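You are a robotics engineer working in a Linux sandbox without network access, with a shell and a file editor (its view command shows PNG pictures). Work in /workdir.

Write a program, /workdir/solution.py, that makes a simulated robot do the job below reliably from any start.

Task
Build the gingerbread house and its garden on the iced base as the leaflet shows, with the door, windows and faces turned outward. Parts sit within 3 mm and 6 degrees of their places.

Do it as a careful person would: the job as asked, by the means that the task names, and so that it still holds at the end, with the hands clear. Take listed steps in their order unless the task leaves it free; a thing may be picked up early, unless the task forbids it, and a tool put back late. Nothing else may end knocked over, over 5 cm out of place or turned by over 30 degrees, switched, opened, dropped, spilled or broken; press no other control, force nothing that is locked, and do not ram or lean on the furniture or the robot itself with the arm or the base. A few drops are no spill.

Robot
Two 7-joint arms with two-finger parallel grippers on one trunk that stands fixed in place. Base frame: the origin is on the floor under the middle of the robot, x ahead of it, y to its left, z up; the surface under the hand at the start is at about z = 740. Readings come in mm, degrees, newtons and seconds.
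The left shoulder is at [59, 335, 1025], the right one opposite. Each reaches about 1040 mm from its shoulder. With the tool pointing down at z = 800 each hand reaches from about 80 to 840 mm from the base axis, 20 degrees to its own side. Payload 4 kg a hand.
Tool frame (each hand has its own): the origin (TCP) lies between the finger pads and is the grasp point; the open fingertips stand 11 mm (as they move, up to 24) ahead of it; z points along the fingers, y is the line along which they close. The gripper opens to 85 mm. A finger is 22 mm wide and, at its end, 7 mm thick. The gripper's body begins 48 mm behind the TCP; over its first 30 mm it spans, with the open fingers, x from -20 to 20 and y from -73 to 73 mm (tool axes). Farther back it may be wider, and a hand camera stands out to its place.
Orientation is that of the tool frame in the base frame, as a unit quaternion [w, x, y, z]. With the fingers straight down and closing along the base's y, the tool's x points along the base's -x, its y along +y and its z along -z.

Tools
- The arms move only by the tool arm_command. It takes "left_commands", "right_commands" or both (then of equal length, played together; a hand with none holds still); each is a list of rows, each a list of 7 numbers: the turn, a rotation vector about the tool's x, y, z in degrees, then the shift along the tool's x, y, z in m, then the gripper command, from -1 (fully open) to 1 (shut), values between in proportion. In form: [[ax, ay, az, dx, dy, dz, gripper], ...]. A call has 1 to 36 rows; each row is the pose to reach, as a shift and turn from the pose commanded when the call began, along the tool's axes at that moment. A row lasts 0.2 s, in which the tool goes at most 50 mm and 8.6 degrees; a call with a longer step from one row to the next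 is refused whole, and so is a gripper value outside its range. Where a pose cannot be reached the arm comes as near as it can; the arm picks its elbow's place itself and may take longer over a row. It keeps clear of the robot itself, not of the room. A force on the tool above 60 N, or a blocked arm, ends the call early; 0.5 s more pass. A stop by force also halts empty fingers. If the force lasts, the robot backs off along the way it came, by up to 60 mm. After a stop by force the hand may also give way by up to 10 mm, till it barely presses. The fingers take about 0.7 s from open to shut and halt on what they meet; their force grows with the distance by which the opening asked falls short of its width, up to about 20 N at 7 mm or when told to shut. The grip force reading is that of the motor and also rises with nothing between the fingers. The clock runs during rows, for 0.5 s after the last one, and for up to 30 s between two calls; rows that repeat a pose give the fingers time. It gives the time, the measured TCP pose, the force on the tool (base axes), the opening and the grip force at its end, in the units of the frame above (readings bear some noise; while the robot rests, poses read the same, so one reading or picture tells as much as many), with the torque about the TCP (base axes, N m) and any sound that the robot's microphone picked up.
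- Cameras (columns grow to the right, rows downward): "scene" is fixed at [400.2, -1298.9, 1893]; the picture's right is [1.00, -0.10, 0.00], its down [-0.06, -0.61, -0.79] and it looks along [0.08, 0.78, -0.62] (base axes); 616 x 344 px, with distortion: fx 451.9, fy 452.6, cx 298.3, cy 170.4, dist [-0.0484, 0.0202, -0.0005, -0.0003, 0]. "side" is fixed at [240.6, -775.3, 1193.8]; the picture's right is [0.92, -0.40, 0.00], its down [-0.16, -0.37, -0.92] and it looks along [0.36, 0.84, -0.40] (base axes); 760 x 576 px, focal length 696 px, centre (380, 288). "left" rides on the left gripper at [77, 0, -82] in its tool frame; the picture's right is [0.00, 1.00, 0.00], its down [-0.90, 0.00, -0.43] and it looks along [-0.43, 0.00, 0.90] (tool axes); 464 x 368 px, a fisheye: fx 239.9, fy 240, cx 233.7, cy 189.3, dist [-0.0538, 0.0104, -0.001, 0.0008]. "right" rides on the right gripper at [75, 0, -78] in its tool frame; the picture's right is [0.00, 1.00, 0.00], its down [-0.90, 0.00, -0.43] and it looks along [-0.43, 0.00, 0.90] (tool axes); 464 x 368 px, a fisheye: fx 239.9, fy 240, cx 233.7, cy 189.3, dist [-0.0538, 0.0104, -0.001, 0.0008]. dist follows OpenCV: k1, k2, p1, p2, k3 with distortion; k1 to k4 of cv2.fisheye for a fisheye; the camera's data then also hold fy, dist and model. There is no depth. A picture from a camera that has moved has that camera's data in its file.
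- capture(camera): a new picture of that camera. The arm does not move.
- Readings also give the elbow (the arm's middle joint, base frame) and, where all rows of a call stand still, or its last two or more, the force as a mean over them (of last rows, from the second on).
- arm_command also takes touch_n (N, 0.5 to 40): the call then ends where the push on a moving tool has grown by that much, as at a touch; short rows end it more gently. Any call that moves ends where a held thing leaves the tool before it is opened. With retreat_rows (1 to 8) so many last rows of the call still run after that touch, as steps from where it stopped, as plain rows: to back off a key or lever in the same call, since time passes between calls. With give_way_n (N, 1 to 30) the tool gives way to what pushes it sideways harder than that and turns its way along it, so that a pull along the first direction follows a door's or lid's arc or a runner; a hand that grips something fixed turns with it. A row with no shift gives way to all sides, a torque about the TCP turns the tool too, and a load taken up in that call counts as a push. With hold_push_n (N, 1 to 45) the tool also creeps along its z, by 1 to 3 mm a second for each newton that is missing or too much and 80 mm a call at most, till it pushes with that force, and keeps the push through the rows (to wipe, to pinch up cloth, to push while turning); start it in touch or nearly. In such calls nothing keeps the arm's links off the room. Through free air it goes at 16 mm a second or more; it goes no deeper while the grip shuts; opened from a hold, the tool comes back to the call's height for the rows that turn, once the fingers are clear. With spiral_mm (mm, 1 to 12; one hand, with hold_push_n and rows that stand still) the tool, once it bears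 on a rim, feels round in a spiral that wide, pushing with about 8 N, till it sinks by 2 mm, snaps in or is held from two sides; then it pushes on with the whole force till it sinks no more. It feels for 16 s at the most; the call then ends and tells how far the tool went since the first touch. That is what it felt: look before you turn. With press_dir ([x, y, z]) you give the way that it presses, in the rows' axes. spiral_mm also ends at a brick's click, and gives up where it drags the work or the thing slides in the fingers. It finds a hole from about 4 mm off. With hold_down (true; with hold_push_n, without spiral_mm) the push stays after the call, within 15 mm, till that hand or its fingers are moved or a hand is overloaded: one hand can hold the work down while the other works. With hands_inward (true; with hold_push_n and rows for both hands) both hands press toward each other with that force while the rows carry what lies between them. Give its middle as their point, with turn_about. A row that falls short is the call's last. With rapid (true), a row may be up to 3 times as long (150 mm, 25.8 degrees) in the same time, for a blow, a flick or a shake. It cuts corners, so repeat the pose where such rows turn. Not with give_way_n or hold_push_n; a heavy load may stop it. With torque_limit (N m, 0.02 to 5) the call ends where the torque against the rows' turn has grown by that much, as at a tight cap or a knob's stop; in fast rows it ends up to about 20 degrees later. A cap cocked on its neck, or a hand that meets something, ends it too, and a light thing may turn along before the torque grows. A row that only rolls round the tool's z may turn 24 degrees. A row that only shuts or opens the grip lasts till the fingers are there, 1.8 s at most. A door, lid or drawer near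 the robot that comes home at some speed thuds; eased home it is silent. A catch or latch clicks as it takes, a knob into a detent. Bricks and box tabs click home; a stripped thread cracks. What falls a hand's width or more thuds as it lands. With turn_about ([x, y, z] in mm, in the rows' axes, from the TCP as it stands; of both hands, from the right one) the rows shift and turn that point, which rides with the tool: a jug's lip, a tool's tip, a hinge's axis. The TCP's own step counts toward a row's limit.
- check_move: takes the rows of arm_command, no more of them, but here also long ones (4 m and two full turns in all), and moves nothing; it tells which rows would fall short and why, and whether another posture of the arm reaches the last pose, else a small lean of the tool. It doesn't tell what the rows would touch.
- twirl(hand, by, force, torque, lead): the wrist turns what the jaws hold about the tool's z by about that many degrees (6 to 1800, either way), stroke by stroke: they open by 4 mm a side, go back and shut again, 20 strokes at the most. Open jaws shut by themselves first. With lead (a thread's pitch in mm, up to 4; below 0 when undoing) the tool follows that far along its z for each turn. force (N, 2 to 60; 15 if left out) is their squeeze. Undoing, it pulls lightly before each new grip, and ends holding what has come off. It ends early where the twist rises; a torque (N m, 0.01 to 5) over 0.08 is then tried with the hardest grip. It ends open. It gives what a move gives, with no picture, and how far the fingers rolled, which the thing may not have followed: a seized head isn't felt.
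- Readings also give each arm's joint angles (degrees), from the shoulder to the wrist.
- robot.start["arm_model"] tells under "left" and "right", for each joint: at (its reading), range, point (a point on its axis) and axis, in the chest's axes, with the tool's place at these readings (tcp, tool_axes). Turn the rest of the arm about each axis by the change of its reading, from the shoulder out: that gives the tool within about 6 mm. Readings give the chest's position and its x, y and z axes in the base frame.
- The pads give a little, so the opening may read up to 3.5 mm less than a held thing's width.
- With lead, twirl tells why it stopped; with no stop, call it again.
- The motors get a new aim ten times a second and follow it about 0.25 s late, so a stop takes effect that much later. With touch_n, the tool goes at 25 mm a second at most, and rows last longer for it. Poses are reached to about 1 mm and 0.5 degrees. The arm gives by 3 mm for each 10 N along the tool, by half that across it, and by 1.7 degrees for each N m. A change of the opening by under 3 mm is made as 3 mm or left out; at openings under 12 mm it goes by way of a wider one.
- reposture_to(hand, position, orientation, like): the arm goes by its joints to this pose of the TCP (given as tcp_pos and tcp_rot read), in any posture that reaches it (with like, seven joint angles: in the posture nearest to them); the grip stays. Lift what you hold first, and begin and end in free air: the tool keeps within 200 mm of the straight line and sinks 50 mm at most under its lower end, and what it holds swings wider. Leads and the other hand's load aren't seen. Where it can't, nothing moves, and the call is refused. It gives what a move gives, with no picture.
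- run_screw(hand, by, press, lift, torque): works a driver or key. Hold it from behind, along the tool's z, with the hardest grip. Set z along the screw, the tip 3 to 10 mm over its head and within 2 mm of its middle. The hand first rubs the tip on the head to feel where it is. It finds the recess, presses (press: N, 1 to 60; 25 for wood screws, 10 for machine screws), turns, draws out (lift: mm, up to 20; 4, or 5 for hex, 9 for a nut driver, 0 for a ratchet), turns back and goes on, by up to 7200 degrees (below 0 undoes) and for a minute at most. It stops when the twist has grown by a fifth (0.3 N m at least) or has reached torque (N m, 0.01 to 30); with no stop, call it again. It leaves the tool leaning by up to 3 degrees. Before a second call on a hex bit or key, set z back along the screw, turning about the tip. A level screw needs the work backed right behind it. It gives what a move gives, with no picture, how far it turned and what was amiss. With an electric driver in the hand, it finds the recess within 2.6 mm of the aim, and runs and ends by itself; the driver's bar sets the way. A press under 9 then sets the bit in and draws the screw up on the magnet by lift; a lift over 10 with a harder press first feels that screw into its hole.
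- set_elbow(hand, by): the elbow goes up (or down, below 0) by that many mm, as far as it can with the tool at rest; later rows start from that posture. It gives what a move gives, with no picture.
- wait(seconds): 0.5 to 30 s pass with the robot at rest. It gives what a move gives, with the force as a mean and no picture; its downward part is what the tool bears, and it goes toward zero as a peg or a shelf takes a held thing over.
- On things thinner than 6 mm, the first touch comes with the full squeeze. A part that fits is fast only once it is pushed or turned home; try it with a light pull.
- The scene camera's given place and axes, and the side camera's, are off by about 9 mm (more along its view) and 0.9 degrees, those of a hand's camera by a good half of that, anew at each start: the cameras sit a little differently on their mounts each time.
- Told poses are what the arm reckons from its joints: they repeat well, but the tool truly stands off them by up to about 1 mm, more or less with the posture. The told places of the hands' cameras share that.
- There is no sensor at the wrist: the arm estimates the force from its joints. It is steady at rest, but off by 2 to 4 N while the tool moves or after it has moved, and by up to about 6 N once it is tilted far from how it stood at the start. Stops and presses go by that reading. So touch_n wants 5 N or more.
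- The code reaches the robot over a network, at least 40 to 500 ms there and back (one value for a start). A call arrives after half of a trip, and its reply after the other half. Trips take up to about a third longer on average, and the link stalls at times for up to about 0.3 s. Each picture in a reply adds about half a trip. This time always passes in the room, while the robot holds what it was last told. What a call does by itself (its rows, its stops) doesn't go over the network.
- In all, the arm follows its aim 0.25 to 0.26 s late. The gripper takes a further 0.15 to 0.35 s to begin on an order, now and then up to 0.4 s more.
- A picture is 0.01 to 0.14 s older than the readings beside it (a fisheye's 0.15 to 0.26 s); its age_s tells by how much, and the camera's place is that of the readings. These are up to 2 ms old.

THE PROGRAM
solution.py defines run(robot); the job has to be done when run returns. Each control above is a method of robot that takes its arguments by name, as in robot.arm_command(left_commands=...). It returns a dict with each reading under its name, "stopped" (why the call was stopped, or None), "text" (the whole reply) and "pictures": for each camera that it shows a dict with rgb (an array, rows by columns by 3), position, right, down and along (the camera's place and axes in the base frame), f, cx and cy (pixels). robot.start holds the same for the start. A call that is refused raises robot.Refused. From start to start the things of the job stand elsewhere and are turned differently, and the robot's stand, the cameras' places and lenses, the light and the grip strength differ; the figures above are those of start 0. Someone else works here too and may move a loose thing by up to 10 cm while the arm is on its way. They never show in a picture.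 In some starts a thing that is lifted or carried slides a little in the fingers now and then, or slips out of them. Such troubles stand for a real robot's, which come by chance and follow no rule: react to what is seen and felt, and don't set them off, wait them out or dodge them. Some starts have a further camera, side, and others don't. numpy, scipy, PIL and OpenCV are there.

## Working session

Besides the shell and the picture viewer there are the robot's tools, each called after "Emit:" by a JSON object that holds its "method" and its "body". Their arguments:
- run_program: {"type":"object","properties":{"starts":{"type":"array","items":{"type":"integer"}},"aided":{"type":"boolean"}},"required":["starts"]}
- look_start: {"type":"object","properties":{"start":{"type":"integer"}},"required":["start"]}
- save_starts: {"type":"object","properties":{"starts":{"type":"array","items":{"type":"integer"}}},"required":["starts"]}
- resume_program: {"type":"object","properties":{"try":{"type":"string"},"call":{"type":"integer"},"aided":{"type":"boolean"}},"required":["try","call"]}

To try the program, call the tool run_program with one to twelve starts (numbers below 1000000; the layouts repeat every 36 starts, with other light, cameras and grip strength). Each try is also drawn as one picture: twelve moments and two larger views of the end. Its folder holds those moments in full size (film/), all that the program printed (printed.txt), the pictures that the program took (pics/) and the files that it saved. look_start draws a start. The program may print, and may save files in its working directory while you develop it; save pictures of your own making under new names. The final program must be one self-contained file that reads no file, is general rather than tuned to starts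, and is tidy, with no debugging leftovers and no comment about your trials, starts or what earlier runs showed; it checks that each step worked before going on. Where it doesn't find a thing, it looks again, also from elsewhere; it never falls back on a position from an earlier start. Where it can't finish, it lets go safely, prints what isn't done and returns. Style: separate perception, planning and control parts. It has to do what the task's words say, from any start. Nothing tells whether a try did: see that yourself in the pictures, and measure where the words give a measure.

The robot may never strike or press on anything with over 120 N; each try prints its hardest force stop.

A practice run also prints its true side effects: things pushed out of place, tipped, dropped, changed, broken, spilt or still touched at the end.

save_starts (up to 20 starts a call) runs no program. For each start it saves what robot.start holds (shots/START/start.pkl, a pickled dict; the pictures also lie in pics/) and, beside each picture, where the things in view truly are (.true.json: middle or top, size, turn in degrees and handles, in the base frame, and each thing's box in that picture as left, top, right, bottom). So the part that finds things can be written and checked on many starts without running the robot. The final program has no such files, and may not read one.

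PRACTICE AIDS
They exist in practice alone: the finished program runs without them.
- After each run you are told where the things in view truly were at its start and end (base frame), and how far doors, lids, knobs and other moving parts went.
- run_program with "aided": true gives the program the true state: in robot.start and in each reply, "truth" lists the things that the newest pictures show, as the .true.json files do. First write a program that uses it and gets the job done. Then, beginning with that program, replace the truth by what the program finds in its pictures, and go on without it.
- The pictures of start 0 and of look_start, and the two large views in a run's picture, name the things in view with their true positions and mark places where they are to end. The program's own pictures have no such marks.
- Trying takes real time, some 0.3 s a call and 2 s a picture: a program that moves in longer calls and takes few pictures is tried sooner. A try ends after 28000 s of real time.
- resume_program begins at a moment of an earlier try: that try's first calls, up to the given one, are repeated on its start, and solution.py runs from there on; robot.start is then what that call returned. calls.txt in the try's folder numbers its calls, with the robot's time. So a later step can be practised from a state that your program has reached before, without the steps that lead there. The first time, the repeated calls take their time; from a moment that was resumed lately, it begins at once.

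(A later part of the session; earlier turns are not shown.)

```bash
cd /workdir && cat src/4_planning.py | tail -n +301
```

```text
def crowding_cost(tools, opening, cloud):
    free = min(clearance(hand_boxes(opening), tool, cloud) for tool in tools)
    return max(10 - free, 0) / 5 if free > 0.5 else np.inf


class Pick:
    """The cheapest way for one hand to take a part in one hold. A cane may first be given a spin in its hole."""

    def __init__(self, side, part, hold, cloud, spin=0):
        self.side, self.part, self.hold, self.spin, self.cost = side, part, hold, spin, np.inf
        tools = np.array([[self.tool(lean, rise) for rise in (0, TAB_DEPTH + 3)] for lean in hold.leans])
        costs = hold.cost + 0.25 * np.abs(hold.leans) + abs(spin) / 90 + strain_cost(side, tools)
        for k in np.argsort(costs):
            if costs[k] < self.cost:
                cost = costs[k] + crowding_cost(tools[k], self.opening(hold.leans[k]), cloud)
                if cost < self.cost:
                    self.cost, self.lean, self.twist = cost, hold.leans[k], twist(side, tools[k, 0])

    def tool(self, lean, rise=0.0):
        start = along_line(*self.part.pose[:3, [3, 0]].T) if len(self.hold.leans) > 1 else spun(self.part.pose, self.spin)
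        return start @ frame(rx=lean) @ frame(*self.hold.way_out * rise) @ self.hold.tool

    def opening(self, lean):
        """Wide enough to pass the top of a part that does not yet lean as the hand does."""
        if len(self.hold.leans) == 1:
            return self.hold.wide
        top = apply(inverse(self.tool(lean)) @ self.part.pose, (0, 0, self.part.model.bounds[1, 2]))
        return self.hold.wide + 2 * abs(top[1])


class Plan:
    """A pick, and the pose of a place to which it brings the part.

    A cane's tip is steered along the camera's line of sight, so that it does not matter how far
    off the tip is. The roof must not stand in that line.
    """

    def __init__(self, pick, place, goal):
        self.pick, self.place, self.goal, self.cost = pick, place, goal, pick.cost
        eye = apply(pick.hold.tool, CAMERA)
        self.slope = eye * (1, 1, 0) / (eye[2] + TAB_DEPTH) * (place.model is CANE)
        self.hover = shifted(self.over(place.depth + HOVER), (0, place.aside, 0) - 4 * unit(self.slope))
        self.tools = np.array([goal @ place.release @ pose @ pick.hold.tool for pose in (np.eye(4), self.hover)])
        toward_house = goal[1, :3] @ self.slope
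        self.cost += np.inf if toward_house > 0.22 else 2.0 * (toward_house > -0.2 and place.model is CANE)

    def over(self, rise):
        """The part's pose on its way down, relative to where it is let go."""
        return frame(*(UP * rise + self.slope * max(rise - self.place.entry - 1, 0)))


def picks_for(scene, part):
    """The ways to take a part that touch nothing else."""
    cloud = scene.cloud(without=[part])
    cloud = cloud[norm(cloud - part.pose[:3, 3], axis=1) < 300]
    spins = (0, -90, 90) if part.model is CANE and part.parent.model is RACK else (0,)
    picks = (Pick(side, part, hold, cloud, spin) for side in SHOULDERS for hold in HOLDS[part.model] for spin in spins)
    return [pick for pick in picks if pick.cost < np.inf]


def spinning_pick(scene, cane, angle):
    """The best way to hold a cane for a spin in its hole."""
    cloud = scene.cloud(without=[cane])

    def cost(pick):
        way = np.array([turned(pick.tool(0), UP * angle * share, cane.pose[:3, 3]) for share in (0.25, 0.5, 0.75, 1.0)])
        return pick.cost + strain_cost(pick.side, way) + crowding_cost(way, pick.hold.loose, cloud) + 99 * (abs(pick.twist - angle) > 170)

    return min((pick for pick in picks_for(scene, cane) if not pick.spin), key=cost)


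def crossing_cost(scene, roof, goal):
    """The cost of the tall things, other than the house, between a roof and the front of its eave."""
    cloud = scene.cloud(without=scene.family(scene["base"]) + [roof])
    way = np.linspace(roof.pose[:3, 3], goal[:3, 3] + direction(heading(goal)) * 130, 12)
    return np.mean([(cloud[norm((cloud - point)[:, :2], axis=1) < 100, 2] - TABLE_Z - 20).max(initial=0) for point in way]) / 6


def step_plans(scene, parts, places, origin):
    """The plans for each pair of a part and a place, whose poses are given in the frame 'origin'."""
    plans = {}
    for part in parts:
        cloud, picks = scene.cloud(without=[part]), picks_for(scene, part)
        for place in places:
            near = cloud[norm(cloud - (origin @ place.poses[0])[:3, 3], axis=1) < 300]
            plans[part, place] = [Plan(pick, place, goal) for pick in picks for goal in place.poses]
            crossing = crossing_cost(scene, part, origin @ place.poses[0]) if part.model is ROOF else 0.0
            for plan in (plan for plan in plans[part, place] if plan.cost < np.inf):
                plan.cost += crowding_cost(origin @ plan.tools, plan.pick.hold.loose, near) + crossing
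    return plans


def cheapest(plans, origin, limit):
    """The cost of the best of some plans, with the reach at the place, and that plan. 99 stands for none."""
    best = (99.0, None)
    for side in SHOULDERS:
        own = [plan for plan in plans if plan.pick.side == side and plan.cost < np.inf]
        if own:
            tools = origin @ np.array([plan.tools for plan in own])
            turning = np.abs(twist(side, tools[:, 0]) - [plan.pick.twist for plan in own]) / 400
            costs = strain_cost(side, tools, limit) + turning + [plan.cost for plan in own]
            best = min(best, (costs.min(), own[costs.argmin()]), key=lambda entry: entry[0])
    return best


def pair_up(plans, origin, limit=1.0):
    """Pairs like parts with their places at the least cost. Gives the costs and plans, cheapest first."""
    parts, places = (list(dict.fromkeys(keys)) for keys in zip(*plans))
    best = {pair: cheapest(options, origin, limit) for pair, options in plans.items()}
    pairings = [[best[pair] for pair in zip(order, places)] for order in itertools.permutations(parts)]
    return sorted(min(pairings, key=lambda pairing: sum(cost for cost, _ in pairing)), key=lambda entry: entry[0])


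def forecast(scene, steps):
    """The plans of all steps, each made as if those before were done and the base stood free."""
    scene, result = scene.copy(), []
    base = scene["base"]
    base.put(shifted(level(base.pose), (0, 3000, 0)), None)
    for places in steps:
        parts = [thing for thing in scene if thing.model is places[0].model and thing.parent is not base]
        if places[0].model is not STICK:
            result.append(step_plans(scene, parts, places, base.pose))
        for part, place in zip(parts, places):
            part.put(base.pose @ place.poses[0], base)
    return result


class Move:
    """A shift of the base by open fingers behind its edges: one hand pushes it, two hands lift it between them."""

    GAP = 7.0

    def __init__(self, tools, shift):
        self.tools, self.shift = tools, shift


def edge_tools(base, turn, skew, tilts):
    """Tool poses behind the edge that faces away from a side of the base, for a push through its middle at a skew."""
    depth, width = BASE_SIZE[:2] if turn % 180 == 0 else BASE_SIZE[1::-1]
    along = np.clip(-depth / 2 * math.tan(math.radians(skew)), 56 - width / 2, width / 2 - 56)
    edge = base.pose @ frame(rz=turn) @ frame(-depth / 2, along)
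    for deepest, tilt, flip in itertools.product((12.0, 7.5, 4.5), tilts, (0, 180)):
        c, s = direction(tilt)[:2]
        drop = deepest - 11 * abs(s)
        foot = level(edge) @ frame(-Move.GAP - (11 + max(s, 0) * drop) / c, 0, -drop, ry=tilt)
        yield foot @ frame(rz=flip) @ FINGERS_DOWN @ frame(z=-fingertip(85))


class Leeway:
    """How far the base, and a hand at its edge, can be shifted without touching anything else."""

    def __init__(self, scene, ignored=()):
        self.base, self.everything = scene["base"], scene.cloud(without=ignored)
        self.cloud = scene.cloud(without=scene.family(self.base) + [scene["peppermint stick"]])
        around = [thing for thing in scene if thing.parent is None and thing.model not in (BASE, STICK)]
        self.feet = [apply(thing.pose, thing.model.cloud[thing.model.cloud[:, 2] < 30]) for thing in around]

    def of_base(self, line):
        """Ever longer shifts along a line."""
        needed = [min(margin(BASE, self.base.pose, foot) - 1, 15) for foot in self.feet]
        nearest = apply(self.base.pose, BASE.cloud)[:, 0].min()

        def free(shift):
            return (all(margin(BASE, shifted(self.base.pose, shift), foot) >= need for foot, need in zip(self.feet, needed))
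                    and nearest + shift[0] >= min(nearest, NEAR_EDGE))

        return list(itertools.takewhile(free, np.outer(np.arange(12, 200, 12), line)))

    def of_hand(self, sides, tools, shifts):
        """The hand and its pose that go along with the most of these shifts, and those shifts."""
        best = ((0, 0.0), None, None)
        for side, tool in itertools.product(sides, [tool for tool in tools if clearance(hand_boxes(85), tool, self.everything) > 1]):
            way = [tool] + [shifted(tool, shift + unit(shift) * Move.GAP) for shift in shifts]
            way = list(itertools.takewhile(lambda pose: strain(side, pose) < 1 and clearance(hand_boxes(85), pose, self.cloud) > 3, way))
            if way:
                cost = strain_cost(side, np.array(way)) + slant(tool @ FINGERS_DOWN) / 35 + tool[2, 3] / 4
                best = max(best, ((len(way) - 1, -cost), side, tool), key=lambda option: option[0])
        return {best[1]: best[2]}, shifts[:best[0][0]]


def pushes(scene, ignored=()):
    """The straight pushes of the base by one hand."""
    leeway, base = Leeway(scene, ignored), scene["base"]
    for turn, skew in itertools.product(range(0, 360, 90), range(-27, 28, 9)):
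        tools, shifts = leeway.of_hand(SHOULDERS, edge_tools(base, turn, skew, (0, 12, -12, 24, -24, 35)),
                                       leeway.of_base(direction(heading(base.pose) + turn + skew)))
        yield from (Move(tools, shift) for shift in shifts)


def lifts(scene):
    """The straight moves of the base between both hands."""
    leeway, base = Leeway(scene), scene["base"]
    to_the_right = max(range(0, 360, 90), key=lambda turn: -direction(heading(base.pose) + turn)[1])
    for line in map(direction, range(0, 360, 12)):
        tools, shifts = {}, leeway.of_base(line)
        for side, turn in zip(SHOULDERS, (to_the_right, to_the_right + 180)):
            tool, shifts = leeway.of_hand([side], edge_tools(base, turn, 0, (0, -12)), shifts)
            tools.update(tool)
        yield from (Move(tools, shift) for shift in shifts)


def reaching_push(scene, steps, ignored=()):
    """The push that best brings the places of some steps within reach; None if they are, or if none helps."""
    plans, origin = forecast(scene, steps), level(scene["base"].pose)

    def cost(shift):
        return sum(cost for step in plans for cost, _ in pair_up(step, shifted(origin, shift), 0.99)) + norm(shift) / 15

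    if (now := cost(np.zeros(3))) < 99:
        return None
    push = min(pushes(scene, ignored), key=lambda push: cost(push.shift), default=None)
    return push if push and cost(push.shift) < now - 50 else None


def stick_margins(scene, shift):
    """How far the stick is from the base at the start, the middle and the end of a shift."""
    stick = stick_axis(scene["peppermint stick"].pose)
    return [margin(BASE, shifted(scene["base"].pose, shift * share), stick) for share in (0, 0.5, 1)]


def freeing_push(scene):
    """A short push of the base away from the stick, or else one that shoves the stick a little, to make room for that."""
    options = [(stick_margins(scene, push.shift)[2], push) for push in pushes(scene)]
    wanted = 60 if any(free > 28 for free, _ in options) else -30
    return min(options, key=lambda option: abs(option[0] - wanted) + (norm(option[1].shift) + option[1].shift[0]) / 8,
               default=(0, None))[1]


def baring_move(scene, bases):
    """The move that is likeliest to get the base off the stick, given the poses that the base has had on it.

    The stick stays behind when the base is lifted. A push rolls it along for half of the way.
    """
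    sticks, weights = hidden_sticks(bases)

    def worth(move):
        pose = shifted(level(bases[-1]), move.shift * len(move.tools) / 2)
        depths = (np.array(BASE_SIZE[:2]) / 2 - np.abs(apply(inverse(pose), sticks))[..., :2]).min(2).max(1)
        return weights @ ((depths < -5) - np.maximum(depths, -30) / 150)

    return max(list(lifts(scene)) or pushes(scene), key=worth, default=None)


def parking_places(scene, shift):
    """Free spots on the table for the stick, clear of the base's way, the best first."""
    base = scene["base"]
    cloud = np.vstack([scene.cloud(without=[scene["peppermint stick"]])[::2]]
                      + [apply(shifted(base.pose, shift * share), BASE.cloud[::3]) for share in (0.5, 1)])

    def worth(spot):
        from_base = min(margin(BASE, shifted(base.pose, step), stick_axis(spot)) for step in (0, shift))
        return min(margin(STICK, spot, cloud), 45) + min(from_base, STICK_ROOM + 10) - norm(spot[:2, 3] - (480, 0)) / 30

    spots = [frame(x, y, TABLE_Z + STICK_RADIUS, rz=turn) for x in range(340, 741, 25) for y in range(-400, 401, 40)
             for turn in (0, 45, 90, 135)]
    spots = sorted((spot for spot in spots if stick_axis(spot)[:, 0].min() > NEAR_EDGE + 15), key=worth, reverse=True)
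    return [Place("free spot", STICK, [spot, spot @ frame(rz=180)], 20, 3, 0.5) for spot in spots[:40]]


def parking_plan(scene, shift, picks):
    """The plan that brings the stick to the best free spot with one of some picks, or None."""
    for place in parking_places(scene, shift):
        if plan := cheapest([Plan(pick, place, goal) for pick in picks for goal in place.poses], np.eye(4), 0.95)[1]:
            return plan
    return None
```

```bash
cd /workdir && cat src/3_perception.py | head -300
```

```text
# =====================================================================================
# Perception
# =====================================================================================

WORK_AREA = ((200.0, 960.0), (-660.0, 660.0))

# How far a thing may be from where it is thought to be, along and about its axes
FLAT = (6, 6, 0.02, 0.01, 0.01, 1.5)
STEADY = (0.9, 0.9, 0.01, 0.01, 0.01, 0.15)
IN_RACK = (0.2, 0.1, 0.1, 4, 0.1, 0.1)
IN_SLOT = (0.7, 0.7, 0.2, 4, 0.2, 0.6)
IN_HOLE = (0.5, 0.5, 0.2, 2.5, 2.5, 2)
IN_HAND = (4, 1.5, 4, 0.5, 4, 0.5)
SIDEWAYS = (0.01, 2, 0.01, 0.4, 0.01, 0.3)
UPWARD = (0.3, 0.3, 8, 0.1, 0.1, 0.1)
LET_GO = (2, 2, 2, 3, 2, 2)

# A picture tells little about how far off a round rod is
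ROD_IN_HAND = {CANE: (4, 1, 0.3, 0.01, 0.01, 2), STICK: (0.01, 1, 0.3, 0.01, 1, 0.5)}
ROD_LET_GO = {CANE: (0.5, 0.5, 0.2, 2.5, 2.5, 6), STICK: (0.01, 2, 0.1, 0.01, 0.1, 2)}

# How a cookie may slide between the fingers: when it is carried, and when it misses its slot
SLIPS = list(itertools.product(np.arange(-8, 8.1, 0.5), [0], (-8, -4, 0, 2)))
RISES = [(0, 0, z) for z in range(13)]

# How things look from above: size, colours, colours beside them, headings to try, further turns that look alike
FOOTPRINTS = {BASE: (BASE_SIZE, WHITE, GREY | TAN, range(0, 180, 5), (0, 180)),
              RACK: (RACK_SIZE, TAN, PALE, range(0, 180, 5), (0, 90, 180, 270)),
              ROOF: (ROOF_SIZE, BROWN | RED, GREY, range(0, 180, 5), (0, 180)),
              LEAFLET: (LEAFLET_FOOT, WHITE, GREY, range(-120, -55, 5), (0,))}
BOARD_HEIGHTS = {BASE: BASE_SIZE[2], RACK: RACK_SIZE[2], ROOF: ROOF_SIZE[2]}


def in_work_area(point):
    return all(low < value < high for value, (low, high) in zip(point, WORK_AREA))


def classify(rgb, table_colour):
    """The colour class of every pixel, judged against the colour of the table."""
    level = np.log((rgb + 3) / (table_colour + 3))
    warm, yellow, light = level[..., 0] - level[..., 1], level[..., 1] - level[..., 2], level[..., 1]
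    rules = [((warm < -0.18) & (yellow > 0.1), GREEN),
             ((warm > 0.13) & (yellow < 0.4 * warm) & (level[..., 0] > -1.0), RED),
             ((warm > 0.37) | ((warm > 0.27) & (light < -0.9)), BROWN),
             (light < -0.85, DARK),
             ((warm > 0.13) & (yellow > 0.2), TAN),
             (light > 0.22, WHITE)]
    return np.select(*zip(*rules), GREY).astype(np.uint8)


class Calibration:
    """How one arm's joints and its camera stand off from what the robot tells."""

    SIGMA = np.r_[5.0, 5.0, 9.0, [0.6] * 3, [0.1] * 7]

    def __init__(self, arm_model, chest):
        self.model, self.chest = arm_model, chest
        self.values = np.zeros(13)
        self.table_colour = None

    def joint_axes(self, angles):
        """A point on each joint's axis and its direction, in the base frame."""
        pose, points, axes = self.chest, [], []
        for point, axis, at, angle in zip(self.model["point"], self.model["axis"], self.model["at"], angles):
            points.append(apply(pose, point))
            axes.append(pose[:3, :3] @ unit(axis))
            pose = turned(pose, axes[-1] * (angle - at), points[-1])
        return np.array(points), np.array(axes)

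    def bend(self, joints):
        """The motion that takes a told pose of the hand to the true one."""
        points, axes = joints
        turns = self.values[6:, None] * axes
        return from_step(np.r_[np.cross(points, np.radians(turns)).sum(0), turns.sum(0)])


class View:
    """One picture of a hand's camera, with the solids of the hands that may stand in it."""

    def __init__(self, picture, calibration, angles, hands):
        self.calibration, self.joints = calibration, calibration.joint_axes(angles)
        axes = Rotation.from_matrix(np.array([picture[k] for k in ("right", "down", "along")]).T)
        self.told = make_pose(axes.as_matrix(), picture["position"])
        self.focal = np.array([picture["f"], picture.get("fy", picture["f"])])
        self.centre = np.array([picture["cx"], picture["cy"]])
        self.distortion = np.array(picture["dist"][:4], float)
        self.rgb, self.hands = np.asarray(picture["rgb"], np.float32), hands
        self.update()
        if calibration.table_colour is None:
            calibration.table_colour = self.table_colour()
        self.labels = classify(cv2.GaussianBlur(self.rgb, (3, 3), 0.6), calibration.table_colour)

    def update(self, correction=np.eye(4)):
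        """Takes up the arm's newest calibration."""
        self.pose = correction @ self.calibration.bend(self.joints) @ self.told @ from_step(self.calibration.values[:6])
        self.eye = self.pose[:3, 3]

    def project(self, points):
        local = (points - self.eye) @ self.pose[:3, :3]
        radius = np.hypot(local[..., 0], local[..., 1]) + 1e-9
        angle = np.arctan2(radius, local[..., 2])
        bent = angle * np.polyval(np.r_[self.distortion[::-1], 1], angle ** 2)
        return local[..., :2] * (bent / radius)[..., None] * self.focal + self.centre

    def rays(self, pixels):
        flat = (pixels - self.centre) / self.focal
        bent = angle = norm(flat, axis=-1, keepdims=True) + 1e-9
        for _ in range(6):
            angle = bent / np.polyval(np.r_[self.distortion[::-1], 1], angle ** 2)
        return np.concatenate([flat / bent * np.sin(angle), np.cos(angle)], -1) @ self.pose[:3, :3].T

    def at_height(self, pixels, z):
        rays = self.rays(pixels)
        return self.eye + rays * ((z - self.eye[2]) / rays[..., 2])[..., None]

    def shows(self, pixels, margin=5):
        size = np.array(self.rgb.shape[1::-1])
        inside = (pixels > margin).all(-1) & (pixels < size - 1 - margin).all(-1)
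        return inside & (norm(pixels - self.centre, axis=-1) < self.focal[0] * 0.98 - margin)

    def sample(self, image, pixels, mode=cv2.INTER_NEAREST):
        pixels = np.clip(pixels, -1e3, 1e4).astype(np.float32)
        return cv2.remap(image, pixels[..., 0], pixels[..., 1], mode)

    def labels_at(self, points):
        """The colour class in which a grid of points appears; 0 outside the picture."""
        pixels = self.project(points)
        return self.sample(self.labels, pixels) * self.shows(pixels)

    def table_colour(self):
        """The usual colour of what has the commonest tint, without the dark fingers and the white icing."""
        pixels = self.project(plan_grid(((280, 700), (-450, 450)), 8, TABLE_Z))
        colours = self.sample(self.rgb, pixels)[self.shows(pixels)]
        colours = colours[colours[:, 1] > 0.55 * np.median(colours[:, 1])]
        tints = np.log((colours + 3) / (colours[:, 1:2] + 3))
        colours = colours[norm(tints - np.median(tints, axis=0), axis=1) < 0.1]
        return np.median(colours[colours[:, 1] <= np.percentile(colours[:, 1], 70)], axis=0)

    def first_hits(self, things, rays):
        return first_hits(solids_of(things) + self.hands, self.eye, rays)

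    def visible(self, features, things):
        """Those of the features that this picture should show clearly."""
        point, tangent, _, first, second = features.vectors.transpose(1, 0, 2)
        sight = unit(self.eye - point)
        facing = np.where(features.codes[:, 0] == OUTLINE, dot(first, sight) * dot(second, sight) < 0, dot(first, sight) > 0.3)
        keep = facing & (np.abs(dot(tangent, sight)) < 0.97) & self.shows(self.project(point))
        features, sight = features[keep], sight[keep]
        point, tangent, outward, first, _ = features.vectors.transpose(1, 0, 2)
        outline = features.codes[:, 0] == OUTLINE
        across = unit(np.cross(tangent, sight))
        across *= np.sign(dot(across, outward))[:, None]
        features.vectors[outline, 2] = across[outline]
        pixel_size = norm(self.eye - point, axis=1, keepdims=True) / self.focal[0]
        probes = point + np.where(outline[:, None], 2.5 * pixel_size * across, 0.5 * first)
        entry, behind = self.first_hits(things, probes - self.eye)
        return features[(entry > 0.998) & ~(outline & (np.where(behind, behind, GREY) & ~features.codes[:, 2] > 0))]

    def match(self, features, radius):
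        """Looks across each feature for its change of colour.

        Gives which were found, how many pixels off, and how that offset grows with a shift and a
        turn (about the origin of the base frame) of the feature.
        """
        point, tangent, outward = features.vectors.transpose(1, 0, 2)[:3]
        pixel = self.project(point)
        slopes = np.stack([self.project(point + 0.1 * axis) - pixel for axis in np.eye(3)], -1) / 0.1
        normal = unit(np.einsum("nij,nj->ni", slopes, tangent))[:, ::-1] * [1, -1]
        normal *= np.sign(dot(normal, np.einsum("nij,nj->ni", slopes, outward)))[:, None]
        gradient = np.einsum("ni,nij->nj", normal, slopes)
        offsets = np.arange(-radius - 5, radius + 5.1, 0.5)
        line = pixel[:, None] + normal[:, None] * offsets[:, None]
        colours, labels = self.sample(self.rgb, line, cv2.INTER_LINEAR), self.sample(self.labels, line)
        near = np.exp(-(offsets[10:-10] / radius) ** 2)
        found, offset = find_edges(colours, labels, features.codes, near)
        lines = features.codes[:, 0] == LINE
        found[lines], offset[lines] = find_lines(colours[lines], labels[lines], features.codes[lines], near)
        return found, offset / 2 + offsets[0], np.c_[gradient, np.radians(np.cross(point, gradient))]


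def window(profiles, shift):
    """The searched part of profiles that have ten spare samples at each end, moved by some samples."""
    return profiles[:, 10 + shift:profiles.shape[1] - 10 + shift]


def around(profiles, best, reach):
    return profiles[np.arange(len(best))[:, None], best[:, None] + np.arange(-reach, reach + 1)]


def find_edges(colours, labels, codes, weight):
    """In each profile, the step from the inside colours to the outside colours, to a fraction of a sample."""
    inside, outside = labels & codes[:, 1:2] > 0, labels & codes[:, 2:3] > 0
    fits = (sum(window(inside, -k) * 1 for k in range(2, 7)) >= 2) & (sum(window(outside, k) * 1 for k in range(2, 7)) >= 3)
    strength = fits * norm(window(colours, 2) - window(colours, -2), axis=2) * weight
    best = strength.argmax(1) + 10
    part = around(colours, best, 5)
    start, step = part[:, :2].mean(1), part[:, -2:].mean(1) - part[:, :2].mean(1)
    share = np.clip(dot(part - start[:, None], step[:, None]) / (dot(step, step)[:, None] + 1), 0, 1)
    return (strength.max(1) > 4) & (norm(step, axis=1) > 15), best + 5.5 - share.sum(1)


def find_lines(colours, labels, codes, weight):
    """In each profile, the middle of a light line on the outside colours."""
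    blue, outside = colours[..., 2], labels & codes[:, 2:3] > 0
    fits = np.all([sum(window(outside, s * k) * 1 for k in range(5, 11)) >= 2 for s in (-1, 1)], axis=0)
    strength = fits * (window(blue, 0) - np.maximum(window(blue, -8), window(blue, 8))) * weight
    best = strength.argmax(1) + 10
    part = around(blue, best, 8)
    part = np.maximum(part - (part.max(1) + part.min(1))[:, None] / 2, 0) + 1e-6
    return strength.max(1) > 10, best + part @ np.arange(-8, 9) / part.sum(1)


def plan_grid(area, spacing, z):
    x, y = np.meshgrid(*(np.arange(a, b, spacing) for a, b in area), indexing="ij")
    return np.stack([x, y, np.full(x.shape, z)], -1).astype(float)


def twist_map(pose):
    """Turns a step in the axes of a pose into a shift and a turn about the base frame's origin."""
    rotation, result = pose[:3, :3], np.zeros((6, 6))
    result[:3, :3] = result[3:, 3:] = rotation
    result[:3, 3:] = np.radians(np.cross(pose[:3, 3], rotation.T).T)
    return result


def solve_robustly(rows, offsets, sigma, so_far, scale):
    """The step that best explains the offsets, outliers aside, for unknowns with a known spread."""
    rows, known = rows * sigma, so_far / np.maximum(sigma, 1e-9)
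    step, weight = np.zeros(len(sigma)), np.ones(len(offsets))
    for width in (4 * scale, 2 * scale, scale, scale):
        weight = 1.5 / (1 + ((offsets - rows @ step) / width) ** 2)
        step = np.linalg.solve((rows.T * weight) @ rows + np.eye(len(sigma)), (rows.T * weight) @ offsets - known)
    return step * sigma


class Fit:
    """The motion that brings a model onto a picture, and the share of its features that then agree."""

    def __init__(self, change=np.eye(4), step=np.zeros(6), hits=0, count=0):
        self.change, self.step, self.hits, self.count = change, step, hits, count
        self.score = hits / max(count, 20)


class Scene:
    """What is known of the things on the table."""

    def __init__(self):
        self.things = {}

    def __getitem__(self, name):
        return self.things[name]

    def __iter__(self):
        return iter(self.things.values())

    def add(self, thing):
        self.things[thing.name] = thing
        return thing

    def copy(self):
        scene = Scene()
        for thing in self:
            scene.add(Thing(thing.name, thing.model, thing.pose)).put(thing.pose, scene.things.get(getattr(thing.parent, "name", None)))
        return scene

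    def family(self, thing):
        return [thing] + [other for other in self if other.parent is thing]

    def cloud(self, without=()):
        return np.vstack([np.zeros((0, 3))] + [apply(t.pose, t.model.cloud) for t in self if t not in without])

    def fit(self, views, thing, sigma, radii, about=None, start=np.eye(4), members=None):
        """Fits a thing with all that stands on it, without changing it.

        sigma is the expected error along and about the axes of the pose 'about'; radii are the
        search widths in pixels; start is a motion to try first.
        """
        local, sigma = thing.local, np.array(sigma, float)
        about = start @ (thing.pose if about is None else about)
        members = members or self.family(thing)
        things = list(dict.fromkeys(list(self) + members))
        total, change, seen = np.zeros(6), start, None
        for k, radius in enumerate(list(radii) + [2]):
            if seen is None or k == len(radii) - 1:
                thing.correct(change)
                features = sum((t.model.features.moved(t.pose) for t in members), Features())
                seen = [(view, view.visible(features, things).moved(inverse(change))) for view in views]
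                seen = [(view, chosen) for view, chosen in seen if len(chosen)]
                thing.local = local
                if not seen:
                    return Fit()
            found, offsets, rows = map(np.concatenate, zip(*(v.match(f.moved(change), radius) for v, f in seen)))
            if k == len(radii):
                return Fit(change, total, int((found & (np.abs(offsets) < 1.2)).sum()), len(found))
            total += solve_robustly(rows[found] @ twist_map(about), offsets[found], sigma, total, max(0.6, radius / 5))
            change = about @ from_step(total) @ inverse(about) @ start


def calibrate(views, scene, level):
    """Finds the errors of the arms and their cameras, and the base's pose, from pictures of its slots."""
```

```bash
cd /workdir && cat src/3_perception.py | tail -n +301
```

```text
    base = scene["base"]
    owners = list(dict.fromkeys(view.calibration for view in views))
    sigma = np.concatenate([[20.0, 20.0, 0.02, 0.01, 0.01, 5.0] if level else [20.0] * 3 + [5.0] * 3]
                           + [Calibration.SIGMA] * len(owners))
    origin = frame(*base.pose[:2, 3], TABLE_Z + BASE_SIZE[2], rz=heading(base.pose)) if level else base.pose
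    total = np.zeros(6)
    # Each picture is matched on its own first, so that large errors cannot mislead the common fit.
    guides = [scene.fit([view], base, (8, 8, 8, 1, 1, 2), (12, 6, 3)).change @ base.pose for view in views]
    for radius in (3, 3, 2, 2):
        base.put(origin @ from_step(total), None)
        all_rows, all_offsets, counts = [], [], []
        for view, guide in zip(views, guides or [base.pose] * len(views)):
            seen = view.visible(SLOTS.features.moved(guide), list(scene)[1:])
            found, offsets, rows = view.match(seen, radius) if len(seen) else (np.zeros(0, bool), np.zeros(0), np.zeros((0, 6)))
            rows, offsets = rows[found], offsets[found]
            offsets = offsets + rows @ to_step(guide @ inverse(base.pose))
            points, axes = view.joints
            column = 6 + 13 * owners.index(view.calibration)
            full = np.zeros((len(rows), len(sigma)))
            full[:, :6] = rows @ twist_map(origin)
            full[:, column:column + 6] = -rows @ twist_map(view.pose)
            full[:, column + 6:column + 13] = -rows @ np.c_[np.radians(np.cross(points, axes)), axes].T
            all_rows.append(full), all_offsets.append(offsets), counts.append(len(seen))
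        so_far = np.concatenate([total] + [owner.values for owner in owners])
        step = solve_robustly(np.vstack(all_rows), np.concatenate(all_offsets), sigma, so_far, 5.0 if guides else 0.6)
        total, guides = total + step[:6], None
        for k, owner in enumerate(owners):
            owner.values = owner.values + step[6 + 13 * k:19 + 13 * k]
        for view in views:
            view.update()
    base.put(origin @ from_step(total), None)
    return [float((np.abs(offsets) < 0.8).sum()) / max(count, 20) for offsets, count in zip(all_offsets, counts)]


def find_rectangles(view, size, wanted, unwanted, angles):
    """Poses of the likeliest level rectangles of a colour."""
    spacing = 4.0
    grid = plan_grid(WORK_AREA, spacing, TABLE_Z + size[2])
    labels = view.labels_at(grid)
    evidence = (labels & wanted > 0).astype(np.float32) - (labels & unwanted > 0)
    half = int(math.hypot(*size[:2]) / 2 / spacing) + 6
    x, y = np.mgrid[-half:half + 1, -half:half + 1] * spacing
    scores = []
    for angle in angles:
        c, s = direction(angle)[:2]
        beyond = np.maximum(np.abs(c * x + s * y) - size[0] / 2, np.abs(c * y - s * x) - size[1] / 2)
        inside, ring = beyond < 0, (beyond >= 0) & (beyond < 18)
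        kernel = (inside / inside.sum() - 0.6 * ring / ring.sum()).astype(np.float32)
        scores.append(cv2.filter2D(evidence, -1, kernel, borderType=cv2.BORDER_CONSTANT))
    best, turn, poses = np.max(scores, axis=0), np.argmax(scores, axis=0), []
    while len(poses) < 8 and best.max() > 0.45:
        cell = np.unravel_index(best.argmax(), best.shape)
        poses.append(frame(*grid[cell], rz=angles[turn[cell]]))
        best[norm(grid - grid[cell], axis=2) < max(min(size[:2]) * 0.9, 80)] = 0
    return poses


def supports(scene, model):
    """The boards on which a thing may have come to lie."""
    models = {ROOF: (BASE, RACK), STICK: (BASE, RACK, ROOF)}.get(model, ())
    return [thing for thing in scene if thing.model in models and thing.parent is None]


def ground(boards, points):
    """The height above the table of what lies under each point."""
    heights = np.zeros(len(points))
    for board in boards:
        over = (np.abs(apply(inverse(level(board.pose)), points)) < board.model.bounds[1] - 2)[:, :2].all(1)
        heights = np.maximum(heights, over * BOARD_HEIGHTS[board.model])
    return heights


def resting_poses(scene, model, pose):
    """How a thing may lie there: level on the table, on a board or across its edge."""
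    flat, planes = on_table(model, pose), {(0.0, 0.0, 0.0)}
    underside = plan_grid(model.bounds.T[:2] + (0, 1), 4.0, 1.0).reshape(-1, 3)
    heights = ground(supports(scene, model), apply(flat, underside))
    for x, y in circle(0, 0, 8, 4) * int(heights.any()):
        planes.add(tuple(linprog((x, y, 1), -underside, -heights, bounds=(None, None)).x.round(3)))
    return [flat @ frame(z=z, rx=math.degrees(b), ry=-math.degrees(a)) for a, b, z in planes]


def best_fit(fits):
    return max(fits, key=lambda fit: fit.hits / (fit.count + 100), default=Fit())


def locate(scene, views, thing):
    """Searches the pictures for a thing on the table, and moves it there. Tells whether it was found."""
    *footprint, turns = FOOTPRINTS[thing.model]
    others = scene.cloud(without=scene.family(thing) + supports(scene, thing.model))
    sigma = {BASE: (15, 15, 6, 3, 3, 5), LEAFLET: (15, 15, 0.1, 0.1, 0.1, 3)}.get(thing.model, (15, 15, 4, 0.7, 0.7, 5))
    fits = []
    for view in views:
        for pose, turn in itertools.product(find_rectangles(view, *footprint), turns):
            if (norm(others - pose[:3, 3], axis=1) > 30).all():
                for start in resting_poses(scene, thing.model, pose @ frame(rz=turn)):
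                    in_line = shifted(start, view.at_height(view.project(pose[:3, 3]), max(start[2, 3], pose[2, 3])) - pose[:3, 3])
                    in_line[2] = start[2]
                    fits.append(scene.fit([view], thing, sigma, (10, 5, 3, 2), start=in_line @ inverse(thing.pose)))
    best = best_fit(fits)
    if best.hits >= 40 and best.score > 0.5:
        thing.correct(best.change)
        return True
    return False


def confirm(scene, views, thing):
    """Refits a thing that lies on the table. Tells whether it is about where it was thought to be."""
    members = [member for member in scene.family(thing) if member.model not in (CANE, STICK)]
    fit = best_fit(scene.fit(views, thing, FLAT, (10, 5, 3, 2), None, start @ inverse(thing.pose), members)
                   for start in resting_poses(scene, thing.model, thing.pose))
    if fit.score > 0.5:
        thing.correct(fit.change)
    return fit.score > 0.5


def register(scene, view):
    """Refits the base, which may have slid, to one picture, and so takes up the arm's error there. False if it is gone."""
    base = scene["base"]
    tight, loose = (scene.fit([view], base, sigma, radii, members=[base])
                    for sigma, radii in ((STEADY, (4, 2, 2)), (FLAT, (12, 6, 3, 2))))
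    fit = loose if loose.score > 0.5 and loose.hits > 1.3 * tight.hits + 15 else tight
    if fit.score > 0.3:
        base.correct(fit.change)
    return fit.score > 0.3 or fit.count < 40


def measure(scene, view, part, sigma, about=None, starts=(np.eye(4),), least=0.4):
    """Refits a part, from the best of some motions to try first. Tells whether it was seen."""
    fit = best_fit(scene.fit([view], part, sigma, (12, 6, 3, 2), about, start) for start in starts)
    if fit.score > least:
        part.correct(fit.change)
    if part.model is STICK:
        part.put(align_stick(view, part.pose), part.parent)
    return fit.score > least


def measure_in_hand(scene, view, part, tool):
    """Refits a held part, also one that has swung about the line along which the fingers close."""
    pads = tool @ frame(z=12)
    if part.model in ROD_IN_HAND:
        measure(scene, view, part, ROD_IN_HAND[part.model], pads, least=0.25)
    elif not measure(scene, view, part, IN_HAND, pads):
        measure(scene, view, part, IN_HAND, pads, [pads @ frame(ry=swing) @ inverse(pads) for swing in range(-24, 25, 8)])


def measure_rise(scene, view, part):
    """Refits a held part that may have been pushed up between the fingers. Tells whether it was seen."""
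    return measure(scene, view, part, UPWARD, None, [frame(*part.pose[:3, 2] * rise) for rise in (0, 6, 12)], 0.25)


def measure_edge_on(scene, view, part, tool, slides):
    """Finds how a cookie has slid in its plane between the fingers, from where its brown ends in the picture."""
    fan = view.eye + np.array([(-math.sin(angle), 0, math.cos(angle)) for angle in np.arange(-0.3, 1.3, 0.002)]) @ tool[:3, :3].T * 140
    flat = apply(inverse(part.pose), fan) * (1, 0, 1)
    rays = apply(part.pose, np.r_[flat - (0, 1, 0), flat + (0, 1, 0)]) - view.eye
    labels, own = view.labels_at(view.eye + rays[None])[0], BROWN | GREEN
    behind, colours = first_hits(solids_of(thing for thing in scene if thing is not part), view.eye, rays)
    evidence = ((labels & own > 0) & (colours & own == 0)) * 1.0 - (labels & PALE > 0)
    evidence = np.maximum(evidence, np.roll(evidence, -2))      # a blurred edge looks pale a little too early

    def worth(slide):
        covered = first_hits(solids_of([part]), view.eye - part.pose[:3, :3] @ slide, rays)[0] < behind
        return evidence[covered].sum() - np.abs(slide) @ (2.0, 0, 1.5)

    part.put(part.pose @ frame(*max(slides, key=worth)), part.parent)


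def measure_stem(scene, view, cane):
    """Finds how a held cane has turned about its hook, from its pink and from how it covers the dark holes in the base."""
    base = scene["base"].pose
    pixels = view.project(apply(cane.pose, (0, 0, -TAB_DEPTH))).round() + np.mgrid[-22:23, -22:23].reshape(2, -1).T
    ground = apply(inverse(base), view.at_height(pixels, base[2, 3]))
    over_hole = np.min([norm(ground - (x, CANE_Y, 0), axis=1) for x in CANE_X], axis=0) < 4.8
    red, green, _ = view.sample(view.rgb, pixels[None])[0].T
    dark, rays = view.sample(view.labels, pixels[None])[0] & (BROWN | DARK | TAN) > 0, view.rays(pixels)
    pink = (red - green) / (red + green + 1)
    evidence = np.where(over_hole, 1 - 2.0 * dark, np.clip(8 * ~dark * (pink - np.median(pink[~dark])) - 0.15, -0.15, 0.3))

    def pose(turn):
        return cane.pose @ frame(*HOOK, *turn) @ inverse(frame(*HOOK))

    def worth(turn):
        return evidence[np.isfinite(CANE.solids[0].entry(pose(turn), view.eye, rays))].sum() - 0.5 * norm(turn)

    best = np.zeros(2)
    for step in (1.5, 0.3):
        best = max(best + step * np.mgrid[-5:6, -5:6].reshape(2, -1).T, key=worth)
    cane.put(pose(best), cane.parent)


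def red_streaks(scene, view):
    """For each straight red streak that no known thing explains: its length and the pixels at its two ends."""
    red = cv2.morphologyEx(np.uint8(view.labels == RED), cv2.MORPH_CLOSE, np.ones((3, 3)))
    count, blobs = cv2.connectedComponents(red)
    things = [thing for thing in scene if thing.model not in (BASE, RACK, STICK)]
    for k in range(1, count):
        pixels = np.argwhere(blobs == k)[:, ::-1].astype(float)
        pixels = pixels[view.shows(pixels) & (view.rays(pixels)[:, 2] < -0.4)]
        if len(pixels) >= 20 and np.isfinite(view.first_hits(things, view.rays(pixels))[0]).mean() < 0.4:
            points = view.at_height(pixels, TABLE_Z + 10)
            middle = points.mean(0)
            axes = np.linalg.svd(points - middle, full_matrices=False)[2]
            along, across = axes[:2] @ (points - middle).T
            if across.std() < min(8.0, np.ptp(along) / 5) and in_work_area(middle):
                yield np.ptp(along), view.project(middle + np.outer([along.min(), along.max()], axes[0]))


def resting_heights(scene, ends):
    """The heights of a stick's ends as it lies on the table, on boards or across their edges."""
    shares = np.linspace((1, 0), (0, 1), 51)
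    return TABLE_Z + STICK_RADIUS + linprog((1, 1), -shares, -ground(supports(scene, STICK), shares @ ends)).x


def align_stick(view, pose):
    """The stick's pose, moved along itself to where its stripes end. An end that is seen askew counts for less."""
    shifts, half, eye = np.arange(-30, 30, 0.25), STICK_LENGTH / 2, apply(inverse(pose), view.eye)
    side, worth = unit(np.cross(eye, (1, 0, 0))), -20 * np.abs(shifts)
    for end, across in itertools.product((-1, 1), range(-6, 7)):
        slope = abs(eye[0] - end * half) / norm(eye[1:])
        rim = half + slope * math.sqrt(max(STICK_RADIUS ** 2 - across ** 2, 0))
        along = shifts[:, None] + end * (rim + np.array([-2, -1, 1, 2]))
        pixels = view.project(apply(pose, along[..., None] * (1, 0, 0) + side * across))
        red, green, blue = view.sample(view.rgb, pixels, cv2.INTER_LINEAR).transpose(2, 0, 1)
        stripes = np.maximum(red - green - 2 * np.abs(green - blue), 0) + red / 4 * (abs(across) < 3)
        worth += stripes @ (1, 1, -1, -1) * view.shows(pixels).all(1) / (1 + slope ** 2) ** 2
    return pose @ frame(shifts[worth.argmax()])


def stick_axis(pose, share=1.0, count=15):
    return apply(pose, np.outer(np.linspace(-share, share, count), (STICK_LENGTH / 2, 0, 0)))


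def lies_on_stick(base):
    return slant(base.pose) > 0.8


def hidden_sticks(bases):
    """Where the stick may lie under the base, as points along it, and how well each place explains the poses that the base has had.

    A base that rests on the table and on the stick is tilted so that its middle is as low as it can be.
    """
    half = np.array(BASE_SIZE[:2]) / 2 - 2
    middles = apply(level(bases[-1]), plan_grid(((-220, 221), (-180, 181)), 12, 0)).reshape(-1, 1, 1, 3)
    sticks = (middles + [stick_axis(frame(rz=turn)) for turn in range(0, 180, 12)]).reshape(-1, 15, 3)
    weights = np.ones(len(sticks))
    for pose in bases[::-1]:
        points = apply(inverse(level(pose)), sticks)[..., :2]
        lifts = np.where((np.abs(points) < half).all(-1), 2 * STICK_RADIUS, -99)
        slope = -(inverse(level(pose)) @ pose)[:2, 2]
        heights = [np.maximum((lifts - points @ tried).max(1), np.abs(tried) @ half)
                   for tried in slope + np.array(circle(0, 0, 0.008, 8) + circle(0, 0, 0.025, 8) + [(0, 0)])]
        weights *= np.exp(-((heights[-1] - np.min(heights, axis=0)) / 0.5) ** 2) + 0.01 * (pose is not bases[-1])
        sticks, weights = sticks[weights > weights.max() / 300], weights[weights > weights.max() / 300]
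    return sticks, weights / weights.sum()


def find_stick(scene, views):
    """The pose of the stick from the nearest picture that shows all of it lying, or None."""
    found, things = [], [thing for thing in scene if thing.model not in (BASE, RACK, STICK)]
    for view in views:
        for length, pixels in red_streaks(scene, view):
            if 0.62 < length / STICK_LENGTH < 1.25:
                ends = view.at_height(pixels, TABLE_Z + 13)
                for _ in range(3):
                    ends = view.at_height(view.project(ends), resting_heights(scene, ends))
                    pose = align_stick(view, along_line(ends.mean(0), ends[1] - ends[0]))
                    ends = stick_axis(pose, count=2)
                whole, middle = stick_axis(pose, 1.06), stick_axis(pose, 0.85)
                hits = np.r_[view.first_hits([], whole - view.eye)[0], view.first_hits(things, middle - view.eye)[0]]
                if view.shows(view.project(whole)).all() and (hits > 1).all():
                    found.append((norm(view.eye - pose[:3, 3]), pose))
    return min(found, key=lambda entry: entry[0], default=(0, None))[1]
```

```bash
cd /workdir && cat dev/t88.py; sed -n '/^def baring_move/,/^def parking_places/p;/^def lifts/,/^def reaching_push/p' src_bak_ctx11/4_planning.py; sed -n '/def level_base/,/def make_room/p' src_bak_ctx11/6_job.py
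```

```text
"""simulate baring with the true stick"""
from dev.rv import *
import sys
rng=np.random.default_rng(1)
def rest(pose,stick):
    L=frame(*pose[:2,3],TABLE_Z,rz=heading(pose)); p=apply(inverse(L),stick_axis(stick,1,76))[:,:2]; h=np.array(BASE_SIZE[:2])/2-2
    p=p[(abs(p)<h).all(1)]
    if not len(p): return L@frame(z=16)
    A=np.c_[np.r_[p,np.array(rectangle(0,0,*2*h))],np.ones(len(p)+4)]
    a,b,c=linprog((rng.normal()*2,rng.normal()*2,1),-A,-np.r_[np.full(len(p),10),np.zeros(4)],bounds=(None,None)).x
    return L@frame(z=16+c,rx=math.degrees(b)+rng.normal()*.15,ry=-math.degrees(a)+rng.normal()*.15)
ims=[]
for run in sys.argv[1:]:
    run=glob.glob('runs/%s*'%run)[0]
    calls=[int(l.split()[2]) for l in open(run+'/log.txt') if l.startswith('PUSH')]
    b=builder(pickle.load(open(run+'/s%03d.pkl'%calls[0],'rb')))
    T=None
    for p in sorted(glob.glob(run+'/v*.pkl')):
        T=T or ([t for t in pickle.load(open(p,'rb'))[3] if 'stick' in t['name']] or [None])[0]
    S=frame(*T['centre'],rz=T['yaw']+90); poses=[]
    print(run,T['centre'],T['yaw'],b.base.pose[:3,2],rest(b.base.pose,S)[:3,2])
    for k in range(5):
        if not lies_on_stick(b.base): break
        poses.append(b.base.pose); t0=time.time()
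        sticks,w=hidden_sticks(poses); m=baring_move(b.scene,poses)
        print('  ',len(w),list(m.tools),m.shift.round(),'%.0fs'%(time.time()-t0))
        im=np.full((330,480,3),255,np.uint8); P=lambda p:(int(240-p[1]*0.48),int(330-(p[0]-200)*0.48))
        for i in rng.choice(len(w),60,p=w): cv2.line(im,P(sticks[i,0]),P(sticks[i,-1]),(255,190,190),1)
        def box(t,pose,c):
            (x0,y0,_),(x1,y1,_)=t.model.bounds
            cv2.polylines(im,[np.array([P(apply(pose,q)) for q in ((x0,y0,0),(x1,y0,0),(x1,y1,0),(x0,y1,0))])],True,c,1)
        for t in b.scene:
            if t.parent is None and t is not b.stick: box(t,t.pose,(0,0,0))
        box(b.base,shifted(b.base.pose,m.shift),(0,0,255))
        e=stick_axis(S,1,2); cv2.line(im,P(e[0]),P(e[1]),(255,0,0),3)
        cv2.putText(im,'%s %d'%(run[-3:],k),(5,20),0,0.6,(0,0,0),1); ims.append(im)
        b.base.put(rest(shifted(b.base.pose,m.shift+np.r_[rng.normal(size=2)*3,0]),S),None)
sv('a',grid(ims,4))
def lifts(scene, way):
    """The straight moves of the base between both hands that lead more or less one way."""
    leeway, base = Leeway(scene), scene["base"]
    to_the_right = max(range(0, 360, 90), key=lambda turn: -direction(heading(base.pose) + turn)[1])
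    for line in (line for line in map(direction, range(0, 360, 12)) if line @ way > 0.3):
        tools, shifts = {}, leeway.of_base(line)
        for side, turn in zip(SHOULDERS, (to_the_right, to_the_right + 180)):
            tool, shifts = leeway.of_hand([side], edge_tools(base, turn, 0, (0, -12)), shifts)
            tools.update(tool)
        yield from (Move(tools, shift) for shift in shifts)


def reaching_push(scene, steps, ignored=()):
def baring_move(scene):
    """The next move that works the stick out from under the base.

    The stick stays behind when the base is lifted and moved downhill. Where there is no room for
    that, the base is pushed uphill, which rolls the stick along and makes the room.
    """
    downhill = unit(scene["base"].pose[:3, 2] * (1, 1, 0))
    lift = max(lifts(scene, downhill), key=lambda move: move.shift @ downhill, default=None)
    if lift and lift.shift @ downhill > 30:
        return lift
    return max(pushes(scene), key=lambda move: -move.shift @ downhill, default=None)


def parking_places(scene, shift):
    def level_base(self):
        """Gets the stick from under the base, if it lies there."""
        for _ in range(12):
            if not lies_on_stick(self.base):
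                return
            self.move_base(baring_move(self.scene))
        raise Trouble("the stick cannot be got from under the base")

    def make_room(self):
```

```bash
cd /workdir && time python -m dev.t88 059_start125 059_start128 && cat dev/t81.py | head -40
```

```text
runs/059_start125 [425.0, 102.0, 745.0] 61.0 [-0.02 -0.06  1.  ] [-0.01 -0.06  1.  ]
   4427 ['left', 'right'] [132. -59.   0.] 8s
   2755 ['left', 'right'] [ 18. 167.   0.] 7s
   859 ['left', 'right'] [8. 9. 0.] 6s
   598 ['left', 'right'] [ -59. -183.    0.] 6s
   335 ['left', 'right'] [-59.  12.   0.] 5s
runs/059_start128 [541.0, -44.0, 745.0] -178.0 [-0.04 -0.    1.  ] [-0.05  0.    1.  ]
   5023 ['left', 'right'] [ -37. -114.    0.] 9s
   3657 ['left', 'right'] [ 1. 12.  0.] 7s
   2388 ['left', 'right'] [ -1. -12.   0.] 7s
   1908 ['left', 'right'] [ 11. 107.   0.] 7s
   1278 ['left', 'right'] [ -11. -107.    0.] 7s
"""plan view of base, true stick at each base move"""
from dev.rv import *
import sys
ims=[]
for run in sys.argv[1:]:
  run=glob.glob('runs/%s*'%run)[0]
  calls=[int(l.split()[2]) for l in open(run+'/log.txt') if l.startswith('PUSH')]
  vs=sorted(glob.glob(run+'/v*.pkl'))
  for c in calls:
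    st=pickle.load(open(run+'/s%03d.pkl'%c,'rb')); b=builder(st)
    T=None
    for p in [p for p in vs if c-26<int(p[-7:-4])<=c]:
        tr=pickle.load(open(p,'rb'))[3]
        T=([t for t in tr if 'stick' in t['name']] or [T])[0]
    im=np.full((330,480,3),255,np.uint8)
    P=lambda p:(int(240-p[1]*0.48),int(330-(p[0]-240)*0.48))
    for t in b.scene:
        if t.parent is None and t is not b.stick:
            (x0,y0,_),(x1,y1,_)=t.model.bounds
            cv2.polylines(im,[np.array([P(apply(t.pose,q)) for q in ((x0,y0,0),(x1,y0,0),(x1,y1,0),(x0,y1,0))])],True,(0,0,0),1)
    n=b.base.pose[:3,2]; d=unit(n*(1,1,0)); c0=b.base.pose[:3,3]
    cv2.arrowedLine(im,P(c0),P(c0+60*d),(0,0,255),1)
    h=c0[2]-16-TABLE_Z; k=(10-h)/math.tan(math.radians(slant(b.base.pose))); q=c0-d*k; a=np.cross(UP,d)
    cv2.line(im,P(q-a*170),P(q+a*170),(0,160,0),1)
    if T:
        e=direction(T['yaw']+90)*75; cv2.line(im,P(np.array(T['centre'])-e),P(np.array(T['centre'])+e),(255,0,0),3)
    cv2.putText(im,'%s %d'%(run[-3:],c),(5,20),0,0.6,(0,0,0),1); ims.append(im)
sv('a',grid(ims,4))
real	1m11.787s
user	1m9.525s
sys	0m0.500s
```

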